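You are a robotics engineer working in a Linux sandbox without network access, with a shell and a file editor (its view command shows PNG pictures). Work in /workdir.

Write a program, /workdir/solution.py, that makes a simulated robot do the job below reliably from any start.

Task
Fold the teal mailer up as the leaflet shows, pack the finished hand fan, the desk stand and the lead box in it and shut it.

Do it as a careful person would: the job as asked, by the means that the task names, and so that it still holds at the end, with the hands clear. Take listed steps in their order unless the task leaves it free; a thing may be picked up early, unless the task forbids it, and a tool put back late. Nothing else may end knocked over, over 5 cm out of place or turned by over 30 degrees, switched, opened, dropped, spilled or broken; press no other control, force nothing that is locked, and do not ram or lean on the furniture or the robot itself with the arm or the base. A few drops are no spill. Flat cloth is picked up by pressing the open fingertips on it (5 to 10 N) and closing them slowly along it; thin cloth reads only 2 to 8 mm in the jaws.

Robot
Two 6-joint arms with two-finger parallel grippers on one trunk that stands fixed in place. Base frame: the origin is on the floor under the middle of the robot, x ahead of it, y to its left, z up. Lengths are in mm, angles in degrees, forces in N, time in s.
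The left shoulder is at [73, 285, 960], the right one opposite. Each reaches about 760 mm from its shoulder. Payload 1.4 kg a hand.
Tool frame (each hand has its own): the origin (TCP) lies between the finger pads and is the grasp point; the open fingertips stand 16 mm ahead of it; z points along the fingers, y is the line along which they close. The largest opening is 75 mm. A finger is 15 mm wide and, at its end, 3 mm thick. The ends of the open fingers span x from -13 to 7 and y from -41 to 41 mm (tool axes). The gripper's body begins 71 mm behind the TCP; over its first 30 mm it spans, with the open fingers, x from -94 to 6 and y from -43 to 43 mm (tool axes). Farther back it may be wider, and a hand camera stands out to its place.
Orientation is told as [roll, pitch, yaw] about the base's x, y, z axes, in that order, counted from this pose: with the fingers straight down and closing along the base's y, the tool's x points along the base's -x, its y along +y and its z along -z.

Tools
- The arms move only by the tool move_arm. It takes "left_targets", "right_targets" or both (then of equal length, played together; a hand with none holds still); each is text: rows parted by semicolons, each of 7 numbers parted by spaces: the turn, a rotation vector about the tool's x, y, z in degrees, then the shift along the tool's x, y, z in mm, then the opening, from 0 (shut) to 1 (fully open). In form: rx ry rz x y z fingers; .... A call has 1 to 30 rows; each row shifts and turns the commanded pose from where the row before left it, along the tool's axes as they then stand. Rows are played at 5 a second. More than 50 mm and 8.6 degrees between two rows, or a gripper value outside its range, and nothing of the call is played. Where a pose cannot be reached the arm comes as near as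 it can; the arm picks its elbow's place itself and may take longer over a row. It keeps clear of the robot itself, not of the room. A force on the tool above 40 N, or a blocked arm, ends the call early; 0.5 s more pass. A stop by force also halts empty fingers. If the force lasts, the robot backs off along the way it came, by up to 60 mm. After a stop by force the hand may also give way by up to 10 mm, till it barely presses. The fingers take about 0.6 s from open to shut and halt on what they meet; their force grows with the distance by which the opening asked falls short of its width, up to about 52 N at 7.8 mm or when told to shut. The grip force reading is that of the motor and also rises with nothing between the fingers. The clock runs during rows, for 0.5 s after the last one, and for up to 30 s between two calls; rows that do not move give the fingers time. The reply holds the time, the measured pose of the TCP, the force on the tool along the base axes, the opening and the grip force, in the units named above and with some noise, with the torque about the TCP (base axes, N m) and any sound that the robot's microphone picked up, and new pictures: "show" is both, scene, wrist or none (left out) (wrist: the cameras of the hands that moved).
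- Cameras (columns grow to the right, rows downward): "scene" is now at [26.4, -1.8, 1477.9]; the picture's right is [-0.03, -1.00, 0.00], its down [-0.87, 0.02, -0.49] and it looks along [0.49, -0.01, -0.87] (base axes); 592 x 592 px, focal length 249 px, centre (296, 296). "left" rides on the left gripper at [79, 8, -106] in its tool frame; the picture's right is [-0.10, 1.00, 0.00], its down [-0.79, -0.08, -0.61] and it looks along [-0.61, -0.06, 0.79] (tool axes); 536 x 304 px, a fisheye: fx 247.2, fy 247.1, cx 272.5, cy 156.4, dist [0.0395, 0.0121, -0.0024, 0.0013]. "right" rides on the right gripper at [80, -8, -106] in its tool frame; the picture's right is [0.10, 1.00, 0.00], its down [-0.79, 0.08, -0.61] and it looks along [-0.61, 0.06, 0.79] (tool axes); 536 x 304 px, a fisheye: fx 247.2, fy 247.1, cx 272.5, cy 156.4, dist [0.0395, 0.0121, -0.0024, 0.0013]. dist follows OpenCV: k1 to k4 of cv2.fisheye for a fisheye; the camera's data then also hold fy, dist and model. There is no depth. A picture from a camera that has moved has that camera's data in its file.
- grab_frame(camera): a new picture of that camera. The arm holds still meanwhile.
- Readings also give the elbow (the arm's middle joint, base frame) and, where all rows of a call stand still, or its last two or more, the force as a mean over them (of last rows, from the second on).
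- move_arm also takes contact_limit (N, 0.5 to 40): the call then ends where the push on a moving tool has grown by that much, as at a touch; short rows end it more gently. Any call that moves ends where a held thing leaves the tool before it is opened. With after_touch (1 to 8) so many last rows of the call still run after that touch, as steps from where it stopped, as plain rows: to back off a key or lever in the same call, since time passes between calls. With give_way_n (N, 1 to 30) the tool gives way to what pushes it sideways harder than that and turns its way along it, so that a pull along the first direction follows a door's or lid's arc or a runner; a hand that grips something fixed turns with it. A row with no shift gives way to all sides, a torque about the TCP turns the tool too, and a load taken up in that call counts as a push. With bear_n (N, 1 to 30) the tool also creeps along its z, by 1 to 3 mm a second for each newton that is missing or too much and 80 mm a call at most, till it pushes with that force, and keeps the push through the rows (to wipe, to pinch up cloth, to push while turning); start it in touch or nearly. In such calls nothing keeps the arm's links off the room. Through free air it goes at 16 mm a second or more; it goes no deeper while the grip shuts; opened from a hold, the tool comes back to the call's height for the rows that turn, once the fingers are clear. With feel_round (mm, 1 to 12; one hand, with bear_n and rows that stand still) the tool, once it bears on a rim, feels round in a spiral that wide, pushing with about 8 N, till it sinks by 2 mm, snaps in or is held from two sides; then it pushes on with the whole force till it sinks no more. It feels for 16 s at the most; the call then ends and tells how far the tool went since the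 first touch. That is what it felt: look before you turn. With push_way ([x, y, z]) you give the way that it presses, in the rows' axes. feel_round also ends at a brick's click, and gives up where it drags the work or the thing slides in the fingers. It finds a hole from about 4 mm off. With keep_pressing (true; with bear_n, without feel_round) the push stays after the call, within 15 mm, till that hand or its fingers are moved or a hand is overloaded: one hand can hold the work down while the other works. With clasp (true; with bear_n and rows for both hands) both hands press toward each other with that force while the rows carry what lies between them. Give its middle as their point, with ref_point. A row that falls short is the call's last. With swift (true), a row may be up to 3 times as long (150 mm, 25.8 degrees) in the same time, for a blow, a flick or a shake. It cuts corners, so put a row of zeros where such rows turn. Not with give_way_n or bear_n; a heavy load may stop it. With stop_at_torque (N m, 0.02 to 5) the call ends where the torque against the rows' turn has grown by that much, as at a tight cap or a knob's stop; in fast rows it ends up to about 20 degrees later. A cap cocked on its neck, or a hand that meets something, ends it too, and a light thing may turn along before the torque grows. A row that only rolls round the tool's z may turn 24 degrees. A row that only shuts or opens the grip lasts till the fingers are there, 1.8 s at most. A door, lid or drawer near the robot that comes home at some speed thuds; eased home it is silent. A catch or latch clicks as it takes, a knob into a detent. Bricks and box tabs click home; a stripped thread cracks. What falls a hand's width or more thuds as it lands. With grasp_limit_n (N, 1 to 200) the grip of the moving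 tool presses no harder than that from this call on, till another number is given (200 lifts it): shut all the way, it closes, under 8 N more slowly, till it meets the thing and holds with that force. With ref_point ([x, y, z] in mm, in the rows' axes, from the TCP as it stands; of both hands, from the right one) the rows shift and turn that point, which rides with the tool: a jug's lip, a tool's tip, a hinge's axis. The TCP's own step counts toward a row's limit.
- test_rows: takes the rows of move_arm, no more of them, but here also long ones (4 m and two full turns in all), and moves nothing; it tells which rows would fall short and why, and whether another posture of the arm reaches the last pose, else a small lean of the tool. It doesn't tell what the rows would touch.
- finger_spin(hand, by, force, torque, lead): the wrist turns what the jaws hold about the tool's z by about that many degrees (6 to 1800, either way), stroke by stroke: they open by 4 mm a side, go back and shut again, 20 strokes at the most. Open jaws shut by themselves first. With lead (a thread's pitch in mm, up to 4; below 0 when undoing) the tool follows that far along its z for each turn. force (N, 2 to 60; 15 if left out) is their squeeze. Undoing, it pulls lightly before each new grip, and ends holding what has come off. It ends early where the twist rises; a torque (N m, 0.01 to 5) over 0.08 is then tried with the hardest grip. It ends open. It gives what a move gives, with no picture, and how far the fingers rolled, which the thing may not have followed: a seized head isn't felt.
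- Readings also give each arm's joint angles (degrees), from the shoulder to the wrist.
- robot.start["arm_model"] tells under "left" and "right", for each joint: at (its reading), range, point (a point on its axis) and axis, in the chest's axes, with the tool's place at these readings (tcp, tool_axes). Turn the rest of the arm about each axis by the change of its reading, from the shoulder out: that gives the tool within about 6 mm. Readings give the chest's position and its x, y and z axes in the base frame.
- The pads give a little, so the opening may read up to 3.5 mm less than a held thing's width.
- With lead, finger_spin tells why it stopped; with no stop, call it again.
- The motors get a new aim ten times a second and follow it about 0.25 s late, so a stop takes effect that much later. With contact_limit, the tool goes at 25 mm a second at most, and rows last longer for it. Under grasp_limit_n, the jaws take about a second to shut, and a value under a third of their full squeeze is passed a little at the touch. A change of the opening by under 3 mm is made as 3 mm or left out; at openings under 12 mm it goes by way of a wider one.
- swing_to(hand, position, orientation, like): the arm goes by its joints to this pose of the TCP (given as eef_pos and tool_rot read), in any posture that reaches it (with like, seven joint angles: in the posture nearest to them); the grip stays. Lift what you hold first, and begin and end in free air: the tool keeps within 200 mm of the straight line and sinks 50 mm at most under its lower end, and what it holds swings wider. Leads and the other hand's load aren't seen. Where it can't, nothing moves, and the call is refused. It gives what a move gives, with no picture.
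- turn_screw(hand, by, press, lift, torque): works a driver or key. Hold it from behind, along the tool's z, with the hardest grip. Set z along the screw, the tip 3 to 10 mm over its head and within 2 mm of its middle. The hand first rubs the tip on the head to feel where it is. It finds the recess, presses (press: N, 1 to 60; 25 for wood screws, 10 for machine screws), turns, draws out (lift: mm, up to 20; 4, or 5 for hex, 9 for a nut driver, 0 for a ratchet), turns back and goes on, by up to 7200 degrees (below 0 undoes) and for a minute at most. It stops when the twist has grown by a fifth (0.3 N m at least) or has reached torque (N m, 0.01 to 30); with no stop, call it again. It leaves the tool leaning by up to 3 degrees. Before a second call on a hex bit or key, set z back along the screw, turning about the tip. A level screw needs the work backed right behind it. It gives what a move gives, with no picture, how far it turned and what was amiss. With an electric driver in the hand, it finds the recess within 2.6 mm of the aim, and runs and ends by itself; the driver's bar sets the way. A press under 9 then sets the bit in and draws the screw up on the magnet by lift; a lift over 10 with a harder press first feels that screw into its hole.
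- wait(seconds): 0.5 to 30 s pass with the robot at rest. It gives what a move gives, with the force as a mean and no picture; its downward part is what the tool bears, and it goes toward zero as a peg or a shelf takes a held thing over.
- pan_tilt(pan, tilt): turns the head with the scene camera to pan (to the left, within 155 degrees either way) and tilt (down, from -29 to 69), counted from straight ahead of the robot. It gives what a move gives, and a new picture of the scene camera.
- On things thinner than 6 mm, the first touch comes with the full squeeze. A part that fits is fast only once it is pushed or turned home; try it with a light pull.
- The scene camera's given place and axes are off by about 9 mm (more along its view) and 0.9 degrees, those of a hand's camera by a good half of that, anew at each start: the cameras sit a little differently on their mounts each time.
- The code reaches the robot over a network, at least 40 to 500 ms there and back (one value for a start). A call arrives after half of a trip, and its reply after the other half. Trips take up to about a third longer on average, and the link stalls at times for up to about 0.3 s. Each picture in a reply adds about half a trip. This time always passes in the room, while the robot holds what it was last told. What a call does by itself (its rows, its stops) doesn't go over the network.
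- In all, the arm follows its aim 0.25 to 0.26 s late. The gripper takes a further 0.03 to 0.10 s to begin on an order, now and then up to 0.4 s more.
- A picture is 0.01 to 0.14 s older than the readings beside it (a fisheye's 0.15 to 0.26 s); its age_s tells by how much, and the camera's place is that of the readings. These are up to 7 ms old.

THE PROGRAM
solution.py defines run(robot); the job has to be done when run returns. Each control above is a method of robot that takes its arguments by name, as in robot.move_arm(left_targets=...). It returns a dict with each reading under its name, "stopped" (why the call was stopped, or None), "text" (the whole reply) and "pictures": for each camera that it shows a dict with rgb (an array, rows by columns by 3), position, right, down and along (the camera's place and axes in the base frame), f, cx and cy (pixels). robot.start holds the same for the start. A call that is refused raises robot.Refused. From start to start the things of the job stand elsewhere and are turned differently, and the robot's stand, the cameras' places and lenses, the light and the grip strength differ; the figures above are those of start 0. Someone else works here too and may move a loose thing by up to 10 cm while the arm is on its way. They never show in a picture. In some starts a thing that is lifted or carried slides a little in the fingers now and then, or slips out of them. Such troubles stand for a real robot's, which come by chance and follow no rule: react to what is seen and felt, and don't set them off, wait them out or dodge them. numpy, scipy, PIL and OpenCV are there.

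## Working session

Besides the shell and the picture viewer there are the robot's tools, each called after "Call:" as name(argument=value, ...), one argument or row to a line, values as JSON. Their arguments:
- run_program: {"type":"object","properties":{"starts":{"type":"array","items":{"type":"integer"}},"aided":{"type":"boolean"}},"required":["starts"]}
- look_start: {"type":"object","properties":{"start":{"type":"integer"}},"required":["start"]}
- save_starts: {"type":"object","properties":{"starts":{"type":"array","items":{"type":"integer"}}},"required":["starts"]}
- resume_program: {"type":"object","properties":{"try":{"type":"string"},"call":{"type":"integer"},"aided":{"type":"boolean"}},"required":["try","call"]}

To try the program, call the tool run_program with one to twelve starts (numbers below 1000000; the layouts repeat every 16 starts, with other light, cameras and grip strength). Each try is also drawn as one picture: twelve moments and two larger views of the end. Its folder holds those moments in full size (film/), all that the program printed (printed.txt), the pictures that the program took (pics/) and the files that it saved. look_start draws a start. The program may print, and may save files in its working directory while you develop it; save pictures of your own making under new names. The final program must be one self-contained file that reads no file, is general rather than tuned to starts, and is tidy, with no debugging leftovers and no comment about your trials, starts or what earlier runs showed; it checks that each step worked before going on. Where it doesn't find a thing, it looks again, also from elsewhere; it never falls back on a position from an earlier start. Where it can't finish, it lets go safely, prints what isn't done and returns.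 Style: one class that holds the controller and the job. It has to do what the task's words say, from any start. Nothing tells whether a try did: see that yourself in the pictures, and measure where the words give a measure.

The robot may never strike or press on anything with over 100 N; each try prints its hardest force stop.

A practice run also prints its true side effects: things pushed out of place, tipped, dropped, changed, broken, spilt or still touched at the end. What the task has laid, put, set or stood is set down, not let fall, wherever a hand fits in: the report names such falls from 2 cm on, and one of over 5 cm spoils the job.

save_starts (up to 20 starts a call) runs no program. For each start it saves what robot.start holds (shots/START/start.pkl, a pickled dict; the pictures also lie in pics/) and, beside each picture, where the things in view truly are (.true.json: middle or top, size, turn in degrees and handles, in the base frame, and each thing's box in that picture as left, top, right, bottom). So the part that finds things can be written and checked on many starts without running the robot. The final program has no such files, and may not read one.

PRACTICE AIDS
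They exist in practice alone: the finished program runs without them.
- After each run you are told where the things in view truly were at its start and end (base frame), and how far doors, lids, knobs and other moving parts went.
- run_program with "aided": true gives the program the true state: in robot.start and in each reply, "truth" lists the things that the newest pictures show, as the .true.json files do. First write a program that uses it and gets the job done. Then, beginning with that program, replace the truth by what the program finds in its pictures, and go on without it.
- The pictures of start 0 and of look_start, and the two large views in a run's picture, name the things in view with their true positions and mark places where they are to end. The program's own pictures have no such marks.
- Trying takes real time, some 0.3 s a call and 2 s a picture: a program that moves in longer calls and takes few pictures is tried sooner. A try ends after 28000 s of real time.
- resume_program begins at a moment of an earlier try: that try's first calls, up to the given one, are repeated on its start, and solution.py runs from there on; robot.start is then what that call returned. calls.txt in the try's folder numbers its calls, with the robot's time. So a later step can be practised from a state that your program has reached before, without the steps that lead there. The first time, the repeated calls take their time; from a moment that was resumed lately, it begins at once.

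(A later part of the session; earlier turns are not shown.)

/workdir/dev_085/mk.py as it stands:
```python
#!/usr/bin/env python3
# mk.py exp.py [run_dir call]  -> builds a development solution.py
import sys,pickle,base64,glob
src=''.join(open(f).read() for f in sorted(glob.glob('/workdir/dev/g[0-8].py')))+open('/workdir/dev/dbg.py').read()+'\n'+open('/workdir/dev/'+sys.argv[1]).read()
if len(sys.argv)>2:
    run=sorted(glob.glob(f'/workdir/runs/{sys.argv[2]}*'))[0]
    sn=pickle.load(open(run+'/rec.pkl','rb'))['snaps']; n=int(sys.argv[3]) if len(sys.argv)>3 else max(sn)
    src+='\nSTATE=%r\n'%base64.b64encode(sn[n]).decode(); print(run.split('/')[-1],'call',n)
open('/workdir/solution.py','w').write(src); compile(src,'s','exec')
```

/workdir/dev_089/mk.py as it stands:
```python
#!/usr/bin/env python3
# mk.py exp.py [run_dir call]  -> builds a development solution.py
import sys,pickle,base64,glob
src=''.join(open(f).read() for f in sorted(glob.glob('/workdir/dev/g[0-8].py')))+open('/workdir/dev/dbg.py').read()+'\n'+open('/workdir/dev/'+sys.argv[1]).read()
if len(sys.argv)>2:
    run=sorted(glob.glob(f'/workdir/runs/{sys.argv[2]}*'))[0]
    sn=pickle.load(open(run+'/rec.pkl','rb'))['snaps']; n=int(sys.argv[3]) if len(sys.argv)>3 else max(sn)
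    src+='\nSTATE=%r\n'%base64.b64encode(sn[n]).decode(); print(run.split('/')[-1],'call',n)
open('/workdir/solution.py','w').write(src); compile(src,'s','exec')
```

```bash
cd /workdir && sed -n 860,1260p /tmp/clean.py
```

```text
    def pinch(self, point, *hands, widest=6):
        """Shut the fingers at a waypoint, and tell whether card is between them."""
        self.move(**{hand: [self.way(hand, *point)] * 4 for hand in hands}, grasp_limit_n=200)
        if min(self.reading[hand + '_grasp_force'] for hand in hands) < 15:
            self.call('wait', seconds=1)
        return all(1 < self.reading[hand + '_opening'] < widest for hand in hands)

    def take_wing(self, hand):
        """Pry up one of the lid's wings and pinch it."""
        way = self.on_wing
        self.hold(OTHER[hand], (190, 70), (25, 15, 60))
        twist = np.interp(self.origin[0], (315, 385), (-12, -20))
        steep = way(0, 73, twist)[1]
        for force in (10.5, 0, 12, 0, 9, 13):
            self.go(hand, ((197, 170, 70), steep, 1, (0, 0, 0), OUTER_TIP), step=40)
            if force:
                self.pry_wing(hand, steep, force)
            self.scoop_wing(hand, steep)
            self.go(hand, way(0, 58, twist, 0.2, back=14), way(0, 58, twist, 0.2), step=6)
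            if self.pinch(way(0, 58, twist), hand):
                self.let_go()
                return twist
            self.go(hand, way(0, 58, twist, 0.4, back=40), step=15)
            self.locate()
        raise RuntimeError('the wing was missed')

    def lift_lid(self, hand, twist):
        """Raise lid and back wall so far that the wing can be taken anew, with the hand turned for the rest."""
        way = self.on_wing
        self.go(hand, *[way(a, np.interp(a, (20, 45, 65), (58, 45, 32)), twist,
                            push=min(a / 25, 2 + a / 60) * vec(-sind(a), 0, cosd(a))) for a in np.linspace(5, 64, 12)], step=12)
        self.call('wait', seconds=3)
        self.go(hand, way(45, 33, twist), way(27, 33, twist), *[way(26, 33, twist, 0.4, back=back) for back in (0, 0, 55)], step=14)
        self.angles.update({'back': 21, 'lid': 3, hand + '_wing': 28})

    def pinch_wing(self, hand, twist):
        """Look how the raised lid stands, and pinch its wing."""
        def way(opening=0.0, back=0.0):
            wall, wing, lid = (self.angles[name] for name in ('back', hand + '_wing', 'lid'))
            return self.on_wing(wall, max(wing, 4), twist, opening, back=back, lid=lid)

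        for _ in range(3):
            self.go(hand, ((110 - max(self.angles['back'] - 30, 0), 270, 165), (45, 10, 20), 0.6), step=35)
            self.locate(back=8, lid=5, **{hand + '_wing': 8})
            self.go(hand, way(0.6, 60), step=35)
            self.go(hand, way(0.6), step=14)
            self.settle(hand, within=4, tries=2)
            if self.pinch(way(), hand):
                return
            self.go(hand, way(0.6), way(0.6), way(0.6, 60), step=14)
        raise RuntimeError('the wing was missed')

    def round_crease(self, hand):
        """The distance and the angle of a hand's pinch from the back wall's crease."""
        x, _, z = self.where(hand, (0, 0, 4)) - (64, 0, 1.5)
        return math.hypot(x, z), math.degrees(math.atan2(z, x))

    def bend_back_wall(self, hand, twist, far, back):
        """Bend the back wall by the pinched wing, hold it there, and let it come back.

        The hand pushes along the arc only, and lags in its turn, so that the lid's crease stays straight.
        """
        def way(wall, force=0.0, down=0.0, lag=0.0):
            return self.on_wing(wall, np.interp(wall, (45, 65, 90, 150), (28, 18, 2, -12)), twist,
                                push=force * vec(-sind(wall), 0, cosd(wall)) - down * Z, lag=lag, farther=farther)

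        radius, start = self.round_crease(hand)
        farther = np.clip(radius - 65 - np.interp(twist, (0, 21), (73, 56)), -10, 10)
        extra, kink = 0.0, max(self.angles['lid'] - 5, 0)
        walls = np.arange(far, start + 4, -6)[::-1]
        for part in np.array_split(walls, math.ceil(len(walls) / 4)):
            self.go(hand, *[way(a, np.interp(a, (25, 60, 90), (1.5, 4, 5)) + extra, np.interp(a, (70, 100, 125, 155), (0, 1.5, 1.5, 6)),
                                np.interp(a, (40, 100), (0, 10)) + kink) for a in part], step=12)
            extra = np.clip(extra + 0.4 * (part[-1] - self.round_crease(hand)[1]), -2, 5)
        if far > 120:
            self.go(hand, way(far + 3, 7.5 + max(extra, 0) / 2, 7, 10 + kink), step=8)
        self.call('wait', seconds=6 if far > 120 else 3)
        self.go(hand, *[way(a, max(a - 100, 0) / 15, 1.0, max(a - 90, 0) / 8) for a in np.linspace(far - 10, back, 5)], step=18)
        self.angles.update({'back': back - 4, 'lid': 4, hand + '_wing': 0 if far > 120 else 20})

    def hold_floor(self, hand):
        self.hold(hand, (4, 166), (23, 18, -50))

    def raise_back_wall(self, hand):
        """Bend the back wall so far that it springs back to about upright; the hand keeps the wing."""
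        twist = self.take_wing(hand)
        self.hold_floor(OTHER[hand])
        self.lift_lid(hand, twist)
        twist = np.interp(self.origin[0], (315, 385), (14, 2))
        self.pinch_wing(hand, twist)
        self.bend_back_wall(hand, twist, 90, 48)
        self.go(hand, *[self.on_wing(48, 26, twist, 0.5, back=back) for back in (0, 0, 60)], step=16)
        self.locate(back=10, lid=5, **{hand + '_wing': 10})
        if self.origin[0] < self.work[0] - 22 or abs(self.yaw) > 8:
            self.let_go()
            self.place_box(self.work)
            self.hold_floor(OTHER[hand])
        self.pinch_wing(hand, 21)
        for far in (158, 162, 162):
            self.bend_back_wall(hand, 21, far, 90)
            self.locate(back=15, lid=15)
            if self.angles['back'] > 74 and self.angles['lid'] < 16:
                return
        raise RuntimeError('the back wall does not stay up')

    def note_grip(self, hand, hinged=True):
        """Note how the hand lies on the front wall, or on a fixed wall, while the floor is on the table."""
        p, R = self.pose(hand)
        R = self.axes().T @ R
        normal = R[:, 1] * np.sign(R[0, 1])
        T = turn(Y, math.degrees(math.atan2(normal[0], normal[2]))) if hinged else np.eye(3)
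        self.grip = hand, T.T @ (self.to_box(p) - FRONT_CREASE), T.T @ R, hinged

    def follow_grip(self):
        """Tell the mailer's place from the hand that holds it."""
        hand, p, R, _ = self.grip
        place, axes = self.pose(hand)
        across = axes @ R.T @ Y
        self.yaw = math.degrees(math.atan2(-across[0], across[1]))
        self.origin = (place - axes @ R.T @ p - self.axes() @ FRONT_CREASE) * (1, 1, 0) + TABLE * Z

    def steady(self, wall=88, down=8, heel=0):
        """The waypoint of the hand that holds the mailer; heel lifts the left side."""
        _, p, R, hinged = self.grip
        T, H, edge = turn(Y, wall * hinged), turn(X, heel), vec(0, -113 * np.sign(heel), 0)
        return self.at(edge + H @ (FRONT_CREASE + T @ p - edge), H @ T @ R, 0, -down * Z, (0, 0, 0))

    def steer(self, *points, **options):
        return self.move(**{self.grip[0]: points}, **options)

    def shift_box(self, x, y):
        """Slide the mailer to a place by its front wall, square to the robot."""
        self.steer(self.steady(down=2), step=10)
        self.origin, self.yaw = vec(x, y, TABLE), 0.0
        self.steer(self.steady(down=2), self.steady(), step=14)
        self.locate()
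        self.note_grip(self.grip[0], self.grip[3])
        self.steer(self.steady())

    def raise_front_wall(self, hand):
        """Tip the mailer back by its lid, take the front wall, set the floor down and bend the wall past upright."""
        other, way = OTHER[hand], self.on_front_wall
        self.let_go()
        self.origin, self.yaw = self.work + (-18, 10 * SIDE[hand], 0), 0.0
        self.go(other, *[self.on_wing(a, np.interp(a, (38, 80), (25, 0)), 21) for a in (78, 64, 50, 38)], step=14)
        away = [self.way(other, *self.on_wing(38, 25, 21, 0.3, back=back)) for back in (0, 0, 50)]
        self.angles.update({'floor': 35, 'back': 72, 'lid': 2, other + '_wing': 22})
        for _ in range(3):
            self.locate(floor=12, back=12)
            tilt = self.angles['floor']
            if tilt < 15:
                raise RuntimeError('the mailer does not tip back')
            bend = 56 - tilt
            self.go(hand, way(bend, 0.9, back=70, tilt=tilt, flat=0.8 * bend), step=40)
            self.go(hand, way(bend, 0.9, tilt=tilt, flat=0.8 * bend), step=12)
            if self.pinch(way(bend, tilt=tilt, flat=0.4 * bend), hand):
                break
            self.go(hand, *[way(bend, 0.9, back=back, tilt=tilt, flat=0.8 * bend) for back in (0, 0, 0, 70)], step=14)
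        else:
            raise RuntimeError('the front wall was missed')
        self.move(**{other: away + [self.way(other, (110, 290, 170), (35, 10, 20))]}, step=25)
        self.go(hand, *[way(90 - (90 - bend) * t / tilt, tilt=t, push=(0, 0, 9 * t / tilt - 9)) for t in np.linspace(tilt, 0, 5)[1:]], step=12)
        self.angles.update({'floor': 0, 'front': 88, other + '_wing': 12})
        self.locate(back=6, **{other + '_wing': 10})
        self.note_grip(hand)
        self.steer(*[self.steady(a, 9) for a in (90, 100, 108)], step=10)
        self.call('wait', seconds=5)
        self.steer(self.steady(100, 6), self.steady(90, 4), step=14)
        if self.reading[hand + '_opening'] < 1:
            raise RuntimeError('the front wall slipped out of the fingers')

    def fold_ear(self, hand, end, far=158):
        """Push the back ear (end 1) or the front ear (end -1) far in, so that it springs back to square."""
        def way(a, radius=44, up=0.0, force=0.0):
            along, inward = vec(-end * sind(a), cosd(a), 0), vec(-end * cosd(a), -sind(a), 0)
            lean = [np.interp(a, (0, 90, 150), part) for part in zip(*leans)]
            return vec(64 * end, 109.8, height + up) + radius * along - 7 * inward, lean, 0, force * inward

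        def short():
            x, y, _ = self.where(hand) * (-end, SIDE[hand], 1) + (64, -109.8, 0)
            return far + 90 - (math.degrees(math.atan2(x, y) + math.asin(ahead / max(math.hypot(x, y), 20))) + 90) % 360

        leans = [(46, 30, -15), (43, 34, -32), (42, 36, -40)] if end > 0 else [(14, 14, 0), (12, 20, 0), (8, 6, 0)]
        height, ahead, clear = (32, 1.5, 127) if end > 0 else (45, 15, 103)
        behind = [((clear * end, 205, height + 18), leans[0]), ((clear * end, 152, height), leans[0])]
        for _ in range(3):
            self.go(hand, ((60 * end, 235, 115), leans[0], 0), behind[0], step=35)
            aim = far - 22
            self.go(hand, behind[1], *[way(a, force=1 + a / 100) for a in np.linspace(0, aim, 10)], step=14)
            for _ in range(3):
                if not 2 < short() < 60:
                    break
                aim += min(short(), 20)
                self.go(hand, way(aim, force=2.5), step=6)
            self.call('wait', seconds=3)
            missing = short()
            way_out = [way(120), way(90, up=15)] if missing < 90 else behind[::-1]
            self.go(hand, *way_out, ((0, 185, 95), (25, 24, 0)), step=20)
            if missing < 12:
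                return
        raise RuntimeError(f'an ear on the {hand} does not fold in')

    def fold_ears(self, hand):
        self.fold_ear(hand, 1)
        self.fold_ear(hand, -1)
        self.angles.update({hand + '_back_ear': 90, hand + '_front_ear': 90})

    def dress_back_wall(self, hand):
        """Set the back wall upright again where folding the ears has pushed it back."""
        way = self.on_wing
        self.steer(self.steady(70))
        self.follow_grip()
        self.angles.update({'front': 70, 'back': 72, 'lid': 2, hand + '_wing': 4})
        for far in (100, 108, 116):
            self.pinch_wing(hand, 21)
            lid = -np.clip(2 * self.angles['lid'] - 10, 0, 25)
            self.go(hand, *[way(a, -4, 21, push=2 * vec(-sind(a), 0, cosd(a)), lid=lid) for a in np.linspace(80, far, 4)], step=12)
            self.call('wait', seconds=4)
            self.go(hand, *[way(a, -4, 21, 0.8) for a in (100, 100, 92, 84)], step=12)
            self.go(hand, way(84, 0, 21, 0.8, back=65), ((50, 230, 160), (55, 15, 10), 0.8), ((0, 280, 120), (52, 10, 0), 0), step=25)
            self.angles.update({'back': 85, 'lid': 2, hand + '_wing': 3})
            self.locate(back=6, lid=3)
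            if self.angles['back'] + 0.6 * min(self.angles['lid'], 5) > 85:
                return
        raise RuntimeError('the back wall does not stay upright')

    def roll_side_wall(self, hand):
        """Raise a side panel, roll its inner wall over the ears and squeeze it home."""
        def way(outer, top, lean, opening=0.0, reach=43.0, force=0.0, off=3.0):
            angles = outer + top * vec(0, 0.5, 1)
            along = np.array([vec(0, cosd(a), sind(a)) for a in angles])
            normal = np.cross(X, along[2])
            point = vec(-22, 113.3, 1.5) + vec(65, 6.7, reach) @ along - off * normal
            return point, (lean, 18, 0), opening, force * normal, (0, -37.5 * opening, 16)

        lean, self.clicks = (52, 10, 0), 0
        self.go(hand, ((-35, 280, 110), lean, 0), step=35)
        self.steer(self.steady(70, 1, 8 * SIDE[hand]), step=14)
        self.go(hand, ((-35, 275, 14), lean), ((-35, 228, 12), lean), step=14)
        self.move(**{hand: [self.way(hand, (-35, 222, 22), lean)], self.grip[0]: [self.steady(70, down=7)]}, step=10)
        self.go(hand, way(25, 6, 52, off=10), way(45, 18, 50, off=6), way(65, 28, 42, force=1), step=12)
        self.go(hand, way(82, 38, 32, force=1), step=12)
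        self.steer(self.steady(90, down=9), step=12)
        self.follow_grip()
        self.go(hand, way(90, 55, 18, 0.5, force=1.5), step=12)
        self.go(hand, way(90, 75, 2, 0.9, force=2), way(90, 95, -12, 1, force=3), step=10)
        self.go(hand, way(90, 110, -12, 1, force=4), way(90, 122, -10, 0.95, force=4), step=8)
        final = (-22, 110, 24), (0, 18, 0), 0, (0, 0, -3)
        self.go(hand, *[((-22, y, z), (lean, 18, 0), opening, (0, 0, -3))
                        for y, z, lean, opening in ((103, 32, -9, 0.8), (104, 29, -7, 0.62), (106, 26, -4, 0.42), (108, 24, -2, 0.22))], step=8)
        self.go(hand, final, final, final, step=8)
        if not 6.5 < self.reading[hand + '_opening'] < 11:
            raise RuntimeError(f'the {hand} side wall does not roll over its ears')
        self.angles.update({f'{hand}_{part}': 90 for part in ('outer', 'top', 'inner')})

    def click_side_wall(self, hand):
        """Press the pinched double wall down, with less and less of a squeeze, so that its tabs click into the floor."""
        lean = (0, 18, 0)
        for again in (False, True):
            if again:
                self.go(hand, *[((-22, 110, z), lean, 0.17) for z in (self.where(hand)[2], 38, 38)], step=8)
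                self.pinch(((-22, 110, 38), lean, 0), hand)
            press = (-22, 110, self.where(hand)[2]), lean, 0, (0, 1.5, -25)
            self.go(hand, press, step=8)
            for limit in (13, 9.5, 7, 5):
                self.go(hand, press, press, grasp_limit_n=limit, insist=False)
                if self.clicks > 1 or self.where(hand)[2] < 12:
                    break
            self.move(**{hand: [(*self.pose(hand), 0, np.zeros(3))]}, grasp_limit_n=200, step=12)
            if self.clicks > 1:
                break
        self.tabs_home[hand] = self.clicks

    def press_side_wall(self, hand):
        """Press on top of a side wall with the shut fingertips, till both of its tabs have clicked."""
        lean, self.clicks = (-3, 15, 75), self.tabs_home[hand]
        for x, force in ((-10, 20), (-20, 26), (5, 26), (-10, 30)):
            if self.clicks > 1:
                return
            self.locate()
            self.go(hand, ((x - 20, 200, 125), lean, 0), ((x - 8, 110, 110), lean), step=30)
            self.settle(hand)
            self.land(hand, (x, 109, 69), lean, 0, TIP)
            self.go(hand, ((x, 109, 68), lean, 0, (0, 0, -force)), step=6)
            self.go(hand, ((x, 109, 69), lean), ((x - 8, 110, 110), lean), ((-30, 280, 130), (0, 10, 70)), step=18)
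        if not self.clicks:
            raise RuntimeError(f'the tabs of the {hand} side wall do not click home')

    def hand_over(self, hand):
        """Hold the mailer by the finished side wall, and let go of the front wall."""
        other = OTHER[hand]
        self.follow_grip()
        self.note_grip(hand, hinged=False)
        self.steer(self.steady())
        self.go(other, self.on_front_wall(90, 0.3), self.on_front_wall(90, 0.3), self.on_front_wall(90, 0.3, back=50), step=20)

    def leave_side_wall(self, *hands):
        """Let go of finished side walls, and take the hands up and out to the sides."""
        for hand in hands:
            self.relax(hand)
        lean = (0, 28, 0)
        self.move(**{hand: [(*self.goal[hand], 0.35)] * 2 + [self.way(hand, *point) for point in (
            ((-36, 111, 48), lean), ((-50, 112, 88), lean), ((-50, 200, 105), lean), ((-30, 280, 130), (0, 10, 70), 1))] for hand in hands}, step=18)

    # ------------------------------------------------------------------ the things

    def travel(self, hand, *points, **options):
        """Go through waypoints in straight lines, turning the hand the way that its joints allow."""
        way, (p0, R0) = [], self.goal[hand]
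        for p, R, *rest in points:
            q0, q1 = self.joints_for(hand, p0, R0), self.joints_for(hand, p, R)
            if abs(q1[5] - q0[5]) > 70:
                way += [(p0 + t * (p - p0), forward(hand, q0 + t * (q1 - q0))[1], *rest) for t in (1 / 3, 2 / 3)]
            way.append((p, R, *rest))
            p0, R0 = p, R
        return self.move(**{hand: way}, **{'step': 35, **options})

    @staticmethod
    def grasp(name, flip, pitch, roll):
        """The TCP's pose in a thing's own frame; the fan's x points to the end of its handle."""
        R = turn(X, roll) @ turn(Z, 180 * flip) @ turn(Y, pitch) @ DOWN
        along = max(2, -8 + 38 * math.tan(math.radians(38 + pitch if flip else -pitch))) if name == FAN else 0
        return vec(along, 0, 7 + (12 if name == FAN else 3) * abs(sind(roll))) - 16 * R[:, 2], R

    def reaches(self, name, way, place, axes):
        """Whether the arm gets to a thing that lies so, with this way (flip, pitch, roll) of holding it."""
        p, R = self.grasp(name, *way)
        p, R = place + axes @ p, axes @ R
        if (name, way) in self.awkward or (p + HAND_CORNERS @ R.T)[:, 2].min() < TABLE + 20 or off_trunk(p, R) < 20:
            return False
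        return min(slack(TAKER[name], p - self.error[TAKER[name]][6:9] + up * Z, R) for up in (0, 60)) > 6

    def packing_grasp(self, name, place, axes):
        """The way to hold a thing that lies so for laying it in the box; None where the arm cannot."""
        pitch = 0 if name == FAN else -20
        return next((way for way in ((0, pitch, 0), (1, pitch, 0)) if self.reaches(name, way, place, axes)), None)

    def take(self, name, way):
        """Pick a thing up; where that fails, its place is known anew."""
        def above(back, up=0):
            (place, axes), (p, R) = self.places[name], self.grasp(name, *way)
            return place + axes @ (p - back * R[:, 2] + up * Z), axes @ R

        def stayed(limit):
            place, axes = self.places[name]
            return (self.refit(name, self.shot(hand)) and np.linalg.norm(self.places[name][0] - place) < limit
                    and np.linalg.norm(to_rotvec(self.places[name][1] @ axes.T)) < limit)

        hand, opening, hover = TAKER[name], (WIDTH[name] + (13 if name in self.cramped else 28)) / 75, above(60, 20)
        reply = self.travel(hand, (*hover, 1.0, np.zeros(3)), hover)
        if not reply['stopped'] and stayed(25):
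            p, R = above(0)
            reply = self.move(**{hand: [(*above(45, 5), opening), (p, R)]}, step=10, insist=False, contact_limit=12)
            if reply['stopped']:
                self.cramped ^= {name}
            elif stayed(11):
                self.settle(hand)
                self.move(**{hand: [(p, R, 0)] * 5}, grasp_limit_n=SQUEEZE[name])
                self.carried, self.seat = name, self.grasp(name, *way)
                if self.holds(name) and self.bear(name, (p + LIFT * Z, R), step=12):
                    return True
                self.carried = None
                if self.reading[hand + '_opening'] > 15:
                    self.move(**{hand: [(p, R)]}, step=8, insist=False, contact_limit=6)
                self.move(**{hand: [(*self.goal[hand], opening)] * 3})
            self.move(**{hand: [hover]}, step=20)
        if 'out of reach' in reply['text']:
            self.awkward.add((name, way))
        self.search(name)
        return False

    def holds(self, name):
        return -6 < self.reading[TAKER[name] + '_opening'] - WIDTH[name] < 8

    def bear(self, name, *points, **options):
        """Carry a thing through waypoints; tells whether it is still in the hand."""
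        reply = self.travel(TAKER[name], *points, **options)
        return self.holds(name) and 'left the tool' not in (reply['stopped'] or '')

    def in_the_way(self, name):
        """The map of where a thing would hinder the mailer or the hands that slide and fold it."""
        if 'left_inner' in self.angles:
            return grown(footprint(self.mailer()), 16)
        swept = placed(folded({}), self.work, np.eye(3))
        for t in np.linspace(0, 1, 7):
            swept += placed(folded({}), self.origin + t * (self.flat_place() - self.origin), turn(Z, self.yaw * (1 - t)))
        hands = [block(-400, 85, -430, 430), block(0, 300, -245, 245)] if name == FAN else [block(-400, 80, -372, 372), block(0, 300, -200, 200)]
        return footprint(placed(hands, self.work, np.eye(3))) | grown(footprint(swept), 4)

    def flat_place(self):
        """Where the blank has room while its lid still lies on the table."""
        return np.minimum(self.work, (self.far - 326, 999, TABLE))

    def parking(self, name):
        """A way to hold a thing, and a pose out of the way to which that takes it and from which it can be packed."""
        taken = grown(self.in_the_way(name), 3) | ~grown(self.free, -4) | grown(footprint(self.others(name)), 6)
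        folded_up = 'left_inner' in self.angles
        best, spots = np.linalg.norm(GROUND - (450, 320 * SIDE[TAKER[name]], TABLE), axis=-1), []
        fingers = block(-20, 20, -WIDTH[name] / 2 - 16, WIDTH[name] / 2 + 16)
        for yaw in range(-180, 180, 15):
```

```bash
cd /workdir && sed -n 1260,1580p /tmp/clean.py
```

```text
        for yaw in range(-180, 180, 15):
            room = cv2.filter2D(taken.astype(np.float32), -1, stencil(SHAPES[name] + [fingers], yaw)) < 0.5
            far = np.where(room, best, np.inf)
            spot = GROUND.reshape(-1, 3)[far.argmin()], turn(Z, yaw)
            way = self.packing_grasp(name, *spot)
            if room.any() and (way or not folded_up):
                spots.append((far.min() + 25 * abs(sind(yaw)) + (40 * way[0] * (name == FAN) if way else 1000), yaw, spot))
        spots = [spot for _, _, spot in sorted(spots)]
        ways = sorted(itertools.product((0, 1), range(-50, 51, 5), range(-25, 26, 5)),
                      key=lambda way: 12 * way[0] * (name == FAN) + abs(way[1] + 5) + 1.5 * abs(way[2]))
        return next(((way, spot) for way in ways if self.reaches(name, way, *self.places[name])
                     for spot in spots if self.reaches(name, way, *spot)), None)

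    def look_at_seat(self, name):
        """See how a carried thing sits in the fingers; tells by how many degrees it has turned in them."""
        def seat(x):
            return start[0] + (x[0], 0, x[1]), turn(Y, x[2]) @ start[1]

        def solids(x):
            axes = R @ seat(x)[1].T
            return placed(SHAPES[name], p - axes @ seat(x)[0], axes)

        hand, start = TAKER[name], self.seat
        picture = self.shot(hand)
        p, R = self.true_pose(hand, picture['joints'], self.error[hand], picture['lag'])
        x, shown, belied = fit_shape(picture, 'lilac', solids, np.zeros(3), vec(8, 3, 6),
                                     grown(self.covered(picture, self.others(name)), 8))
        if shown < 0.15 or belied > 0.45 * shown:
            return 0.0
        self.seat = seat(x)
        return abs(x[2])

    def carrying(self, place, axes, opening=0.0, push=(0, 0, 0)):
        """The waypoint that has the carried thing at this pose."""
        return place + axes @ self.seat[0], axes @ self.seat[1], opening, vec(*push)

    def put_down(self, name, place, axes):
        """Set the carried thing on the table, and look where it has come to lie."""
        hand, way = TAKER[name], self.carrying
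        arrived = self.bear(name, way(place + LIFT * Z, axes), step=28)
        if arrived:
            self.look_at_seat(name)
            arrived = (self.bear(name, way(place + 12 * Z, axes), step=12)
                       and self.bear(name, way(place - Z, axes, push=-1.5 * Z), step=5))
        self.carried, self.places[name] = None, (place, axes)
        if arrived:
            p, R, *_ = way(place, axes)
            self.move(**{hand: [way(place, axes)] + [(p + Z, R, (WIDTH[name] + 28) / 75)] * 3})
            self.move(**{hand: [(p - 60 * R[:, 2] + 20 * Z, R, 1), ()]}, step=20)
        if not (arrived and self.refit(name, self.shot(hand))):
            self.search(name)

    def set_aside(self, name):
        """Move a thing out of the way, turned so that it is easy to take from there; tells whether there was room."""
        plan = self.parking(name)
        if plan is None:
            return False
        if self.take(name, plan[0]):
            self.put_down(name, *plan[1])
        return True

    def clear_room(self):
        """Set aside the things that lie where the mailer is to be folded."""
        for _ in range(12):
            names = [name for name in SHAPES if (footprint(self.thing(name)) & self.in_the_way(name)).sum() > 3]
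            if not names:
                return
            if not any(self.set_aside(name) for name in names):
                break
        raise RuntimeError('there is no room to fold the mailer')

    def lay(self, name, flip):
        """Lay the carried thing in the box: the fan along the front wall, the others along the back wall.

        The hand leans toward the robot on its way, to keep clear of the lid.
        """
        def way(x, y, z, tilt, opening=0.0, push=(0, 0, 0)):
            return self.carrying(self.to_base((x, y, z)), self.axes() @ turn(Y, -tilt) @ level, opening, push)

        hand, side, (x, y) = TAKER[name], SIDE[TAKER[name]], BERTH[name]
        level, opening = turn(Z, 180 * flip - 90 * side), (WIDTH[name] + (3 if name == FAN else 9)) / 75
        if name == FAN:
            over, down = [(-12, 235, 95, 13), (-10, y, 95, 13)], [(-12, y, 72, 10), (-18, y, 44, 5), (-20, y, 26, 3), (x, y, 13, 1)]
            rest, away = (x, y, 3, 0), [(x, y, 40, 4), (x, y, 100, 13)]
        else:
            over, down = [(-15, -190, 90, 15), (-10, y, 90, 28), (14, y, 60, 28)], [(x - 2, y, 26, 28)]
            rest, away = (x, y, 12, 28), [(30, y, 40, 28), (-5, y, 100, 28)]
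        start, axes = self.to_box(self.places[name][0]), self.places[name][1]
        height = 92 if abs(start[0]) < 64 and abs(start[1]) < 113 else 45
        out = [self.carrying(self.to_base((start[0], across, height)), axes)
               for across in (start[1], side * max(side * start[1], 300))]
        beside = -12, 300 * side, 45, 0
        if not self.bear(name, *out, way(*beside)):
            return
        for _ in range(3):
            self.locate()
            if self.look_at_seat(name) > 14:
                break
            if not self.bear(name, *[way(*point) for point in over]):
                return
            self.settle(hand)
            if not (self.bear(name, *[way(*point) for point in down], step=11)
                    and self.bear(name, way(*rest, push=-2 * Z), step=5)):
                return
            if self.pose(hand)[0][2] < way(*rest)[0][2] + 9:
                self.carried, self.places[name] = None, (self.to_base((x, y, 0)), self.axes() @ level)
                self.move(**{hand: [way(*rest, opening)] * 3 + [way(*point, opening) for point in away]}, step=16)
                self.go(hand, ((-40, 190, 120), (0, 18, 70)), ((-30, 280, 130), (0, 10, 70)), step=35)
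                return
            if not self.bear(name, *[way(*point) for point in (down[0], *over[::-1], beside)], step=20):
                return
        if height > 90:
            self.put_down(name, self.to_base((-12, 300 * side, 0)), self.axes() @ level)
        elif self.bear(name, out[-1]):
            self.put_down(name, *self.places[name])

    def in_berth(self, name):
        """Whether a thing lies in its part of the box."""
        corners = self.to_box(np.vstack(self.thing(name)))
        low, high = (-70, 32) if name == FAN else (8, 72)
        return low < corners[:, 0].min() and corners[:, 0].max() < high and np.abs(corners[:, 1]).max() < 108

    def pack(self, name):
        """Take a thing and lay it in the box, till it is seen to lie there."""
        for _ in range(8):
            if self.in_berth(name):
                return
            way = self.packing_grasp(name, *self.places[name])
            if way is None:
                if not self.set_aside(name):
                    break
            elif self.take(name, way):
                self.lay(name, way[0])
                lost, self.carried = self.carried, None
                picture = self.shot('scene')
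                self.locate(picture)
                if lost or not self.refit(name, picture):
                    self.search(name)
        raise RuntimeError(f'the {name} could not be packed')

    # ------------------------------------------------------------------ shutting

    @staticmethod
    def on_lid(lid, point):
        """A point of the lid's frame (from its crease outward, left, inward) in the box frame."""
        return vec(64.5, 0, 66.5) + turn(Y, -90 - lid) @ point

    def hold_side_wall(self, hand):
        """Pinch a finished side wall from above."""
        lean = (0, 25, 0)
        for _ in range(3):
            self.go(hand, ((-55, 200, 130), lean, 0.4), step=35)
            if not self.locate():
                raise RuntimeError('the box does not stand as it should')
            self.go(hand, ((-48, 112, 95), lean), step=30)
            self.go(hand, ((-40, 112, 72), lean), ((-30, 111, 40), lean), step=14)
            if self.pinch(((-30, 110, 40), lean, 0), hand, widest=13):
                self.note_grip(hand, hinged=False)
                return
            self.leave_side_wall(hand)
        raise RuntimeError('the side wall was missed')

    def fold_flap(self, hand):
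        """Pinch the tuck flap from its side and fold it in, while the lid leans back."""
        def way(lid, flap, opening=0.0, force=0.0, back=0.0):
            R = turn(Z, -8) @ turn(X, -90) @ DOWN
            point = vec(124.7, 0, 0) + turn(Y, -flap) @ (vec(24, 58, 0) - back * R[:, 2])
            return self.on_lid(lid, point), turn(Y, -90 - lid - flap) @ R, opening, force * vec(cosd(lid), 0, sind(lid))

        for _ in range(4):
            self.go(hand, ((45, 260, 215), (60, 10, 10), 0.7), step=35)
            self.locate(lid=5, flap=10)
            lid, flap = self.angles['lid'] + 0.5 * (self.angles['back'] - 90), self.angles['flap']
            if flap > 52:
                return
            flap *= flap > 15
            self.go(hand, way(lid, flap, 0.7, back=70), step=35)
            self.go(hand, way(lid, flap, 0.7), step=14)
            if self.pinch(way(lid, flap), hand):
                self.go(hand, *[way(-a / 5.5, a, force=2 + a / 35) for a in np.linspace(flap, 118, 7)[1:]], step=14)
                self.call('wait', seconds=4)
                self.go(hand, way(-8, 90, force=2), way(0, 68), step=16)
                lid, flap, self.angles['flap'] = 0, 64, 67
            self.go(hand, *[way(lid, flap, 0.45, back=back) for back in (0, 0, 0, 75)], step=16)
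        raise RuntimeError('the tuck flap does not stay folded')

    def at_wing(self, wing, opening=0.0, back=0.0):
        """The waypoint of a hand that pinches a wing of the upright lid."""
        R = turn(X, max(wing, 9)) @ turn(Z, -14) @ turn(X, -90) @ DOWN
        point = vec(70, 101.7, 0) + turn(X, wing) @ vec(0, 34, 0) - back * R[:, 2]
        return self.on_lid(1, point), turn(Y, -91) @ R, opening, -Z * (opening == 0)

    def fold_wings(self):
        """Pinch both wings, and bend each in turn past square while the other hand holds the box."""
        def as_seen(*stages):
            return {hand: [self.way(hand, *way(min(self.angles[hand + '_wing'], 70), *stage)) for stage in stages] for hand in HANDS}

        def arc(start, end):
            return [way(wing) for wing in np.linspace(start, end, 5)[1:]]

        way = self.at_wing
        for far in (112, 116, 120, None):
            self.both(((0, 270, 170), (45, 10, 20), 0.6), step=35)
            self.locate(left_wing=12, right_wing=12, lid=6)
            wings = self.angles['left_wing'], self.angles['right_wing']
            if min(wings) > (57 if far else 50):
                return
            if not far:
                raise RuntimeError('the wings do not stay folded')
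            self.move(**as_seen((0.6, 60)), step=35)
            self.move(**as_seen((0.6,)), step=14)
            self.move(**as_seen(*[(0,)] * 5), grasp_limit_n=200)
            if all(1 < self.reading[hand + '_opening'] < 6 for hand in HANDS):
                self.both(*arc(np.clip(max(wings), 5, 55), 55), step=14)
                for hand in HANDS:
                    self.go(hand, *arc(55, far), step=14)
                    self.call('wait', seconds=4)
                    self.go(hand, *arc(far, 62), step=14)
                self.angles.update(left_wing=62, right_wing=62)
            self.move(**as_seen((0.6,), (0.6,), (0.6,), (0.6, 55)), step=14)

    def astride(self, lid, wing, width=55, force=0.0, press=0.0, out=0.0, lean=15):
        """The waypoint of a hand that has one finger on a wing and the other on the back of the lid."""
        R = turn(X, -lean) @ turn(Z, -45) @ np.column_stack([X, Z, -Y])
        point = vec(88, 101.7 + out, 0) + turn(X, wing) @ vec(0, 35, -1.5)
        T = turn(Y, -90 - lid)
        return self.on_lid(lid, point), T @ R, width / 75, T @ vec(0, -force, press), (5, width / 2 + 1, 16)

    def tuck_wings(self):
        """Hold both wings in and draw the lid down; tells whether they are caught inside the side walls."""
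        way = self.astride
        self.both(way(2, 65, out=45), step=30)
        self.both(way(2, 65, force=1), way(2, 80, force=3), way(2, 98, force=5, lean=18), step=8)
        self.both(way(8, 98, 42, 5, 1, lean=20), way(20, 98, 40, 5, 2, lean=22), step=8)
        self.both(way(32, 98, 40, 5, 2, lean=25), way(42, 98, 40, 5, 2.5, lean=25), step=8)
        self.both(way(56, 110, 40, 2, 2, lean=25), way(66, 110, 40, 2, 2.5, lean=25), step=8)
        self.call('wait', seconds=3)
        self.both(way(50, 100, 52, lean=25), way(42, 70, 55, out=35, lean=25), step=12)
        self.both(((-10, 230, 190), (20, 10, 80), 0.8), step=30)
        self.angles.update(left_wing=86, right_wing=86, lid=30)
        self.origin = self.to_base((-20, 0, 0))
        self.locate(left_wing=8, right_wing=8, lid=10, flap=10)
        return self.angles['lid'] > 18

    def look_from_side(self):
        """Fit the angles of lid and flap to a picture from the left hand, which sees them edge on."""
        self.go('left', ((-10, 215, 115), (20, 5, 85), 1), ((-10, 215, 115), (20, 5, 85)), step=30)
        scene, side, place = self.shot('scene'), self.shot('left'), (self.origin, self.yaw)
        for lid, flap in ((self.angles['lid'], self.angles['flap']), (35, 68), (68, 100), (90, 90)):
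            self.origin, self.yaw = place
            self.angles.update(lid=lid, flap=flap)
            if self.locate(scene) and self.locate(side, lid=12, flap=10):
                return
        raise RuntimeError('the lid does not stand as it should')

    def on_flap(self, lid, along, width, force=0.0, press=0.0):
        """The waypoint of the left hand with one finger on the tuck flap and the other on the back of the lid."""
        push = turn(Y, -90 - lid) @ (-force * unit((along, 0, 18)) + press * Z)
        return self.way('left', self.on_lid(lid, vec(along, 0, 36)), (17, max(lid - 45, 21 - lid / 2), 90), width / 75, push,
                        (0, -width / 2 - 1, 16))

    def on_top(self, lid, rake, width, press=0.0, off=0.0):
        """The waypoint of the left hand with its rear finger on the lid, and leaning by the rake from square to it."""
        return self.way('left', self.on_lid(lid, vec(70, 0, -2 - off)), (12, lid - 90 + rake, 90), width / 75,
                        turn(Y, -90 - lid) @ (press * Z), (0, width / 2 + 1, 16))

    def tuck_flap(self):
        """Bend the flap in till it passes the front wall, while the other hand backs the box, and press the lid home."""
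        def backstop(force):
            return self.way('right', (73, 11, 40), lean, 0, (-force, 0, 0))

        def found():
            x, _, z = self.where('left', (0, -27, 16)) - self.on_lid(0, (0, 0, 0))
            return math.hypot(x, z), math.degrees(math.atan2(-x, z)) - 19

        way, lean, start = self.on_flap, (51, -5, 25), self.angles['lid'] - 6
        behind = [self.way('right', point, lean, 0) for point in ((90, 170, 110), (100, 22, 48))]
        above = self.way('left', (-20, 130, 210), (20, 10, 90), 0.72)
        self.move(left=[above, way(start - 12, 152, 54)], right=behind, step=30)
        self.move(left=[way(start, 152, 54), way(max(start + 8, 42), 150, 54, press=1)], right=[backstop(0), backstop(0.5)], step=9)
        start = max(start + 8, 43)
        self.move(left=[way(start, 130, 54, 2, 1), way(start + 2, 106, 52, 5, 1.5)], right=[backstop(1.5), backstop(2.5)], step=8)
        for lid in np.linspace(start + 4, 72, 5):
            self.origin = self.to_base((np.clip(self.where('right')[0] - 73, -4, 4), 0, 0))
            self.move(left=[way(lid, 106, 52, 6.5, 2)], step=8)
            self.settle('left', within=4, most=7)
        radius, lid = found()
        self.trim['left'] = np.zeros(6)
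        if radius < 121 and lid > 65:
            self.move(left=[self.on_top(73, 30, 58, 2.5), self.on_top(75, 12, 72, 3)], right=[backstop(0)], step=8)
            self.move(left=[self.on_top(82, 3, 75, 4), self.on_top(90, -5, 75, 7)], step=8)
            self.call('wait', seconds=5)
            self.move(left=[self.on_top(90, -5, 75), self.on_top(90, -5, 75, off=45)], step=10)
            self.angles.update(lid=88, flap=90)
        else:
            self.move(left=[way(lid - 10, 110, 52, 4), way(45, 150, 56), way(25, 155, 60)], right=[backstop(0)], step=10)
            self.angles.update(lid=38, flap=70)
        self.move(left=[above], right=behind[::-1], step=25)

    def shut_lid(self):
        """Tuck the flap in, till the lid is seen to stay down."""
        for _ in range(4):
            self.look_from_side()
            if self.angles['lid'] > 84:
                return
            if self.angles['lid'] > 64:
                self.press_lid()
            elif self.angles['flap'] > 50:
                self.tuck_flap()
        raise RuntimeError('the lid does not stay shut')

    def press_lid(self):
        """Press home a lid whose flap is already behind the front wall."""
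        lean = (15, 0, 30)
        self.go('left', ((-30, 120, 150), lean, 0), ((-30, 10, 140), lean), step=25)
        self.go('left', ((-25, 0, 110), lean), ((-30, 0, 68), lean, 0, (0, 0, -3)), ((-30, 0, 68), lean, 0, (0, 0, -9)), step=8)
        self.call('wait', seconds=5)
        self.go('left', ((-30, 0, 100), lean), ((-30, 150, 150), lean), step=20)
        self.angles.update(lid=88, flap=90)

    # ------------------------------------------------------------------ finding
```

```bash
cd /workdir && sed -n 1580,1800p /tmp/clean.py
```

```text
    # ------------------------------------------------------------------ finding

    def classify(self, picture):
        """Tell bare table, teal card and lilac apart by their colours against the table's.

        For the last two, each pixel gets its share of that colour, and whether that share tells anything.
        """
        rgb = cv2.GaussianBlur(picture['rgb'].astype(np.float32), (0, 0), 0.7)
        r, g, b = np.moveaxis(rgb / self.table_colour[picture['name']], -1, 0)
        red, blue = (r - g) / (r + g + 0.1), (b - g) / (b + g + 0.1)
        table = ((np.abs(red) < 0.04) | (rgb[..., 0] > 245) & (red < 0)) & (np.abs(blue) < 0.045) & (g > 0.3)
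        card = (red < -0.22) & (blue < 0.145)
        lilac = (red + blue > 0.15) & (red > -0.06) & (red < 0.09) & (g > 0.2)
        picture['table'] = table
        picture['card'] = np.clip(-red / 0.3 - 0.1, 0, 1), table | card | grown(table, 2) & grown(card, 2)
        rest = table | card
        share = np.clip(np.where(grown(card, 2), 1 + red / 0.3, blue / 0.15 - 0.15), 0, 1)
        picture['lilac'] = np.where(rest, 0, np.where(lilac, 1, share)), rest | lilac | grown(rest, 2) & grown(lilac, 2)

    @staticmethod
    def ground_map(picture, mask, height=0.0):
        return np.nan_to_num(sample(mask.astype(np.float32), project(picture, *picture['view'], GROUND + height * Z))) > 0.5

    @staticmethod
    def covered(picture, solids):
        return paint([project(picture, *picture['view'], solid) for solid in solids], picture['table'].shape) > 0

    def mailer(self):
        return placed(folded(self.angles), self.origin, self.axes())

    def thing(self, name):
        return placed(SHAPES[name], *self.places[name])

    def locate(self, picture=None, **doubts):
        """Fit the mailer's place, and the angles of the creases that are named with their doubts, to a picture.

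        Tells whether the picture bears the fit out.
        """
        def solids(x):
            return placed(folded(dict(zip(names, x[3:]))), vec(*x[:2], TABLE), turn(Z, x[2]))

        def fit(*shift):
            guess = np.r_[np.r_[self.origin[:2], self.yaw] + shift, [self.angles.get(name, 0) for name in names]]
            spread = np.r_[(25, 25, 8) if whole else (6, 2, 1), [doubts.get(name, 2.5) for name in names]]
            return fit_shape(picture, 'card', solids, guess, spread, self.other_teal if whole else None)

        picture = picture or self.shot('scene')
        whole = picture['name'] == 'scene'
        names = list({**{name: 0 for name, angle in self.angles.items() if angle}, **doubts})
        fits = [fit(0, 0, 0)]
        if whole and fits[0][2] > 0.11:
            fits += [fit(*shift) for shift in np.vstack([np.eye(3), -np.eye(3)]) * (70, 70, 25)]
        x, shown, belied = min(fits, key=lambda found: found[2] / (found[1] + 0.1))
        self.origin, self.yaw = vec(*x[:2], TABLE), x[2]
        if whole and self.angles.get('front'):
            self.origin = self.to_base((-3, 0, 0))           # the front wall's shaded foot does not show as teal
        self.angles.update({name: angle for name, angle in zip(names, x[3:]) if name in doubts})
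        return shown > 0.08 and belied < 0.13

    def survey(self):
        """Map the free part of the table, choose where to fold, and find the three things."""
        picture = self.shot('scene')
        blank = grown(self.covered(picture, self.mailer()), 3)
        self.other_teal = grown((picture['card'][0] > 0.3) & ~blank, 2) & ~blank
        bare = self.ground_map(picture, picture['table'] | blank | grown(picture['lilac'][0] > 0.5, 3))
        _, parts = cv2.connectedComponents(grown(grown(grown(bare, 2), -6), 4).astype(np.uint8))
        row, column = ((self.origin - GROUND[0, 0])[:2] / CELL).astype(int)
        self.free = parts == parts[row, column]
        xs, ys = GROUND[:, 0, 0], GROUND[0, :, 1]
        taken = self.free[np.abs(xs - self.origin[0] - 80) < 100].mean(0) < 0.8
        y = ys[taken & (ys < self.origin[1])].max(initial=-700) + 400
        self.first, y = ('left', -45) if y < -30 else ('right', np.clip(y, 45, 100))
        taken = self.free[:, np.abs(ys - y) < 110].mean(1) < 0.8
        self.far = xs[taken & (xs > self.origin[0])].min(initial=1000)
        self.work = vec(385, y, TABLE)
        for name in SHAPES:
            if not self.spot(name, picture, self.free):
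                self.search(name)
        if self.brightness(picture, STAND) > self.brightness(picture, LEAD_BOX):
            self.places[STAND], self.places[LEAD_BOX] = self.places[LEAD_BOX], self.places[STAND]
            for name in (STAND, LEAD_BOX):
                self.refit(name, picture)

    def brightness(self, picture, name):
        return picture['bright'][self.covered(picture, self.thing(name))].mean()

    def others(self, name):
        return [solid for other in self.places if other != name for solid in self.thing(other)]

    def refit(self, name, picture, *guesses):
        """Fit a thing's place to a picture; tells whether it is there."""
        def pose(x):
            return vec(*x[:2], TABLE), turn(Z, x[2])

        front = self.mailer()[1:2] if self.angles.get('front') else []
        ignore = grown(self.covered(picture, self.others(name) + front), 2 if picture['name'] == 'scene' else 8)
        fits = [fit_shape(picture, 'lilac', lambda x: placed(SHAPES[name], *pose(x)), np.r_[place[:2], to_rotvec(axes)[2]],
                          vec(12, 12, 15), ignore) for place, axes in guesses or [self.places[name]]]
        x, shown, belied = min(fits, key=lambda fit: fit[2] / (fit[1] + 0.1))
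        if shown < 0.3 or belied > 0.45 * shown:
            return False
        self.places[name] = pose(x)
        return True

    def spot(self, name, picture, region):
        """Look for a thing anywhere in a region of the table."""
        lilac = (picture['lilac'][0] > 0.5) & ~grown(self.covered(picture, self.others(name)), 3)
        score, place, yaw = best_match(self.ground_map(picture, lilac, 18) & region, SHAPES[name], range(-180, 180, 10))
        return score > 0.3 and self.refit(name, picture, (place, turn(Z, yaw)), (place, turn(Z, yaw + 180)))

    def search(self, name):
        """Look for a thing with the arms out of the view, and then with the hands' cameras."""
        self.rise(*HANDS)
        self.park(*HANDS)
        region = grown(self.free, 12)
        if self.spot(name, self.shot('scene'), region):
            return
        for hand in (TAKER[name], OTHER[TAKER[name]]):
            for x, y in ((330, 400), (330, 200)):
                self.move(**{hand: [(vec(x, y * SIDE[hand], 1010), DOWN), ()]}, step=45)
                if self.spot(name, self.shot(hand), region):
                    return
            self.park(hand)
        raise RuntimeError(f'the {name} was not found')

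    def rise(self, *hands):
        """Take hands straight up, out of what stands on the table."""
        self.move(**{hand: [(np.maximum(p, (-999, -999, TABLE + 170)), R, None, np.zeros(3))]
                     for hand in hands for p, R in [self.goal[hand]]}, step=35)

    # ------------------------------------------------------------------ the job

    def prepare(self):
        """Calibrate, clear the table where the mailer is to be folded, and slide it there."""
        for hand in HANDS:
            self.swing(hand, vec(240, 430 * SIDE[hand], 960), DOWN)
        if not any(self.calibrate() for _ in range(3)):
            raise RuntimeError('the cameras could not be calibrated on the mailer')
        self.survey()
        self.clear_room()
        self.rise(*HANDS)
        self.park(*HANDS)
        self.locate()
        self.place_box(self.flat_place())

    def fold_walls(self):
        self.raise_back_wall(self.first)
        self.raise_front_wall(OTHER[self.first])
        self.shift_box(*self.work[:2] - (10, 0))

    def fold_sides(self):
        first, second = self.first, OTHER[self.first]
        self.fold_ears(first)
        self.dress_back_wall(first)
        self.roll_side_wall(first)
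        self.click_side_wall(first)
        self.hand_over(first)
        self.fold_ears(second)
        self.roll_side_wall(second)
        self.click_side_wall(second)
        self.follow_grip()
        self.leave_side_wall(*HANDS)
        self.angles.update(front=90, back=89, lid=1, flap=1, left_wing=2, right_wing=2)
        if not self.locate():
            raise RuntimeError('the box does not stand as it should')
        for hand in HANDS:
            self.press_side_wall(hand)

    def pack_things(self):
        for name in (STAND, LEAD_BOX, FAN):
            self.pack(name)

    def shut(self):
        for _ in range(3):
            self.hold_side_wall('right')
            self.shift_box(min(440, self.far - 215), -25)
            self.fold_flap('left')
            self.leave_side_wall('right')
            self.fold_wings()
            if self.tuck_wings():
                return self.shut_lid()
        raise RuntimeError('the wings do not go into the box')

    def let_go_of_all(self):
        """Set down what is carried, open both hands and take them away."""
        if self.carried:
            hand = TAKER[self.carried]
            p, R = self.goal[hand]
            self.move(**{hand: [(p * (1, 1, 0) + (TABLE + 20) * Z, R)]}, step=8, insist=False, contact_limit=6)
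            self.carried = None
        self.move(**{hand: [(*self.pose(hand), min(1, self.reading[hand + '_opening'] / 75 + 0.3), np.zeros(3))] * 3
                     for hand in HANDS})
        self.move(**{hand: [(p - 60 * R[:, 2], R)] for hand in HANDS for p, R in [self.goal[hand]]}, step=15)
        self.rise(*HANDS)

    def do_job(self):
        """Go through the steps; where one cannot be done, let go and tell what is left."""
        steps = [('find the mailer and make room for it', self.prepare),
                 ('fold up the back and front walls', self.fold_walls),
                 ('fold in the ears and the side walls', self.fold_sides),
                 ('pack the desk stand, the lead box and the hand fan', self.pack_things),
                 ('tuck in the wings and the flap and shut the lid', self.shut)]
        try:
            while steps:
                steps[0][1]()
                steps.pop(0)
            print('The mailer is folded, packed and shut.')
        except Exception as trouble:
            print(f'Stopped: {trouble}. Not done: ' + '; '.join(what for what, _ in steps) + '.')
            with contextlib.suppress(RuntimeError, self.robot.Refused):
                self.let_go_of_all()
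        with contextlib.suppress(RuntimeError, self.robot.Refused):
            self.rise(*HANDS)
            self.park(*HANDS)


def run(robot):
    MailerJob(robot).do_job()
```

```bash
cd /workdir && cat dev/all.py; grep -n "ACTIVE" dev/dbg.py | head; python3 dev/mk.py all.py && wc -l solution.py && python3 -c "import ast;ast.parse(open('solution.py').read())"
```

```text
def exp(s):
    if globals().get('STATE') and s.reading['t']>1:
        s.clicks=0; s.locate(left_wing=8,right_wing=8,lid=10,flap=10); s.shut_lid()
    else: s.do_job()
    s.call('wait',seconds=3); s.note_step('end','left'); s.items()
6:ACTIVE=0
45:        if ACTIVE or tag=='end':
49:        if not s.truth or not (ACTIVE or tag=='end'): return print(f"[{s.ncall}] {tag}:",s.rep(hand,vec(*spot)*vec(1,SIDE[hand],1)))
70:        print(f'  locate[{s.ncall}] d=',(s.origin-o-getattr(s,'dO',0))[:2],round(s.yaw-yaw-getattr(s,'dY',0),1),'q',round(shown,2),round(belied,2),' '.join(f"{k}={tr(k):.0f}{s.angles[k]-tr(k):+.0f}" for k in doubts),*(() if ACTIVE else ('| box',*(int(v) for v in m['centre']),int(yaw),m['tilt'],' '.join(f"{''.join(w[0] for w in k.split()).replace('llw','lwing').replace('rlw','rwing')}={v['now']:.0f}" for k,v in sorted(s.truth.items()) if 'now' in v and v.get('n',0)>=s.ncall-2 and abs(v['now'])>=2),s.tabs())))
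1967 solution.py
```

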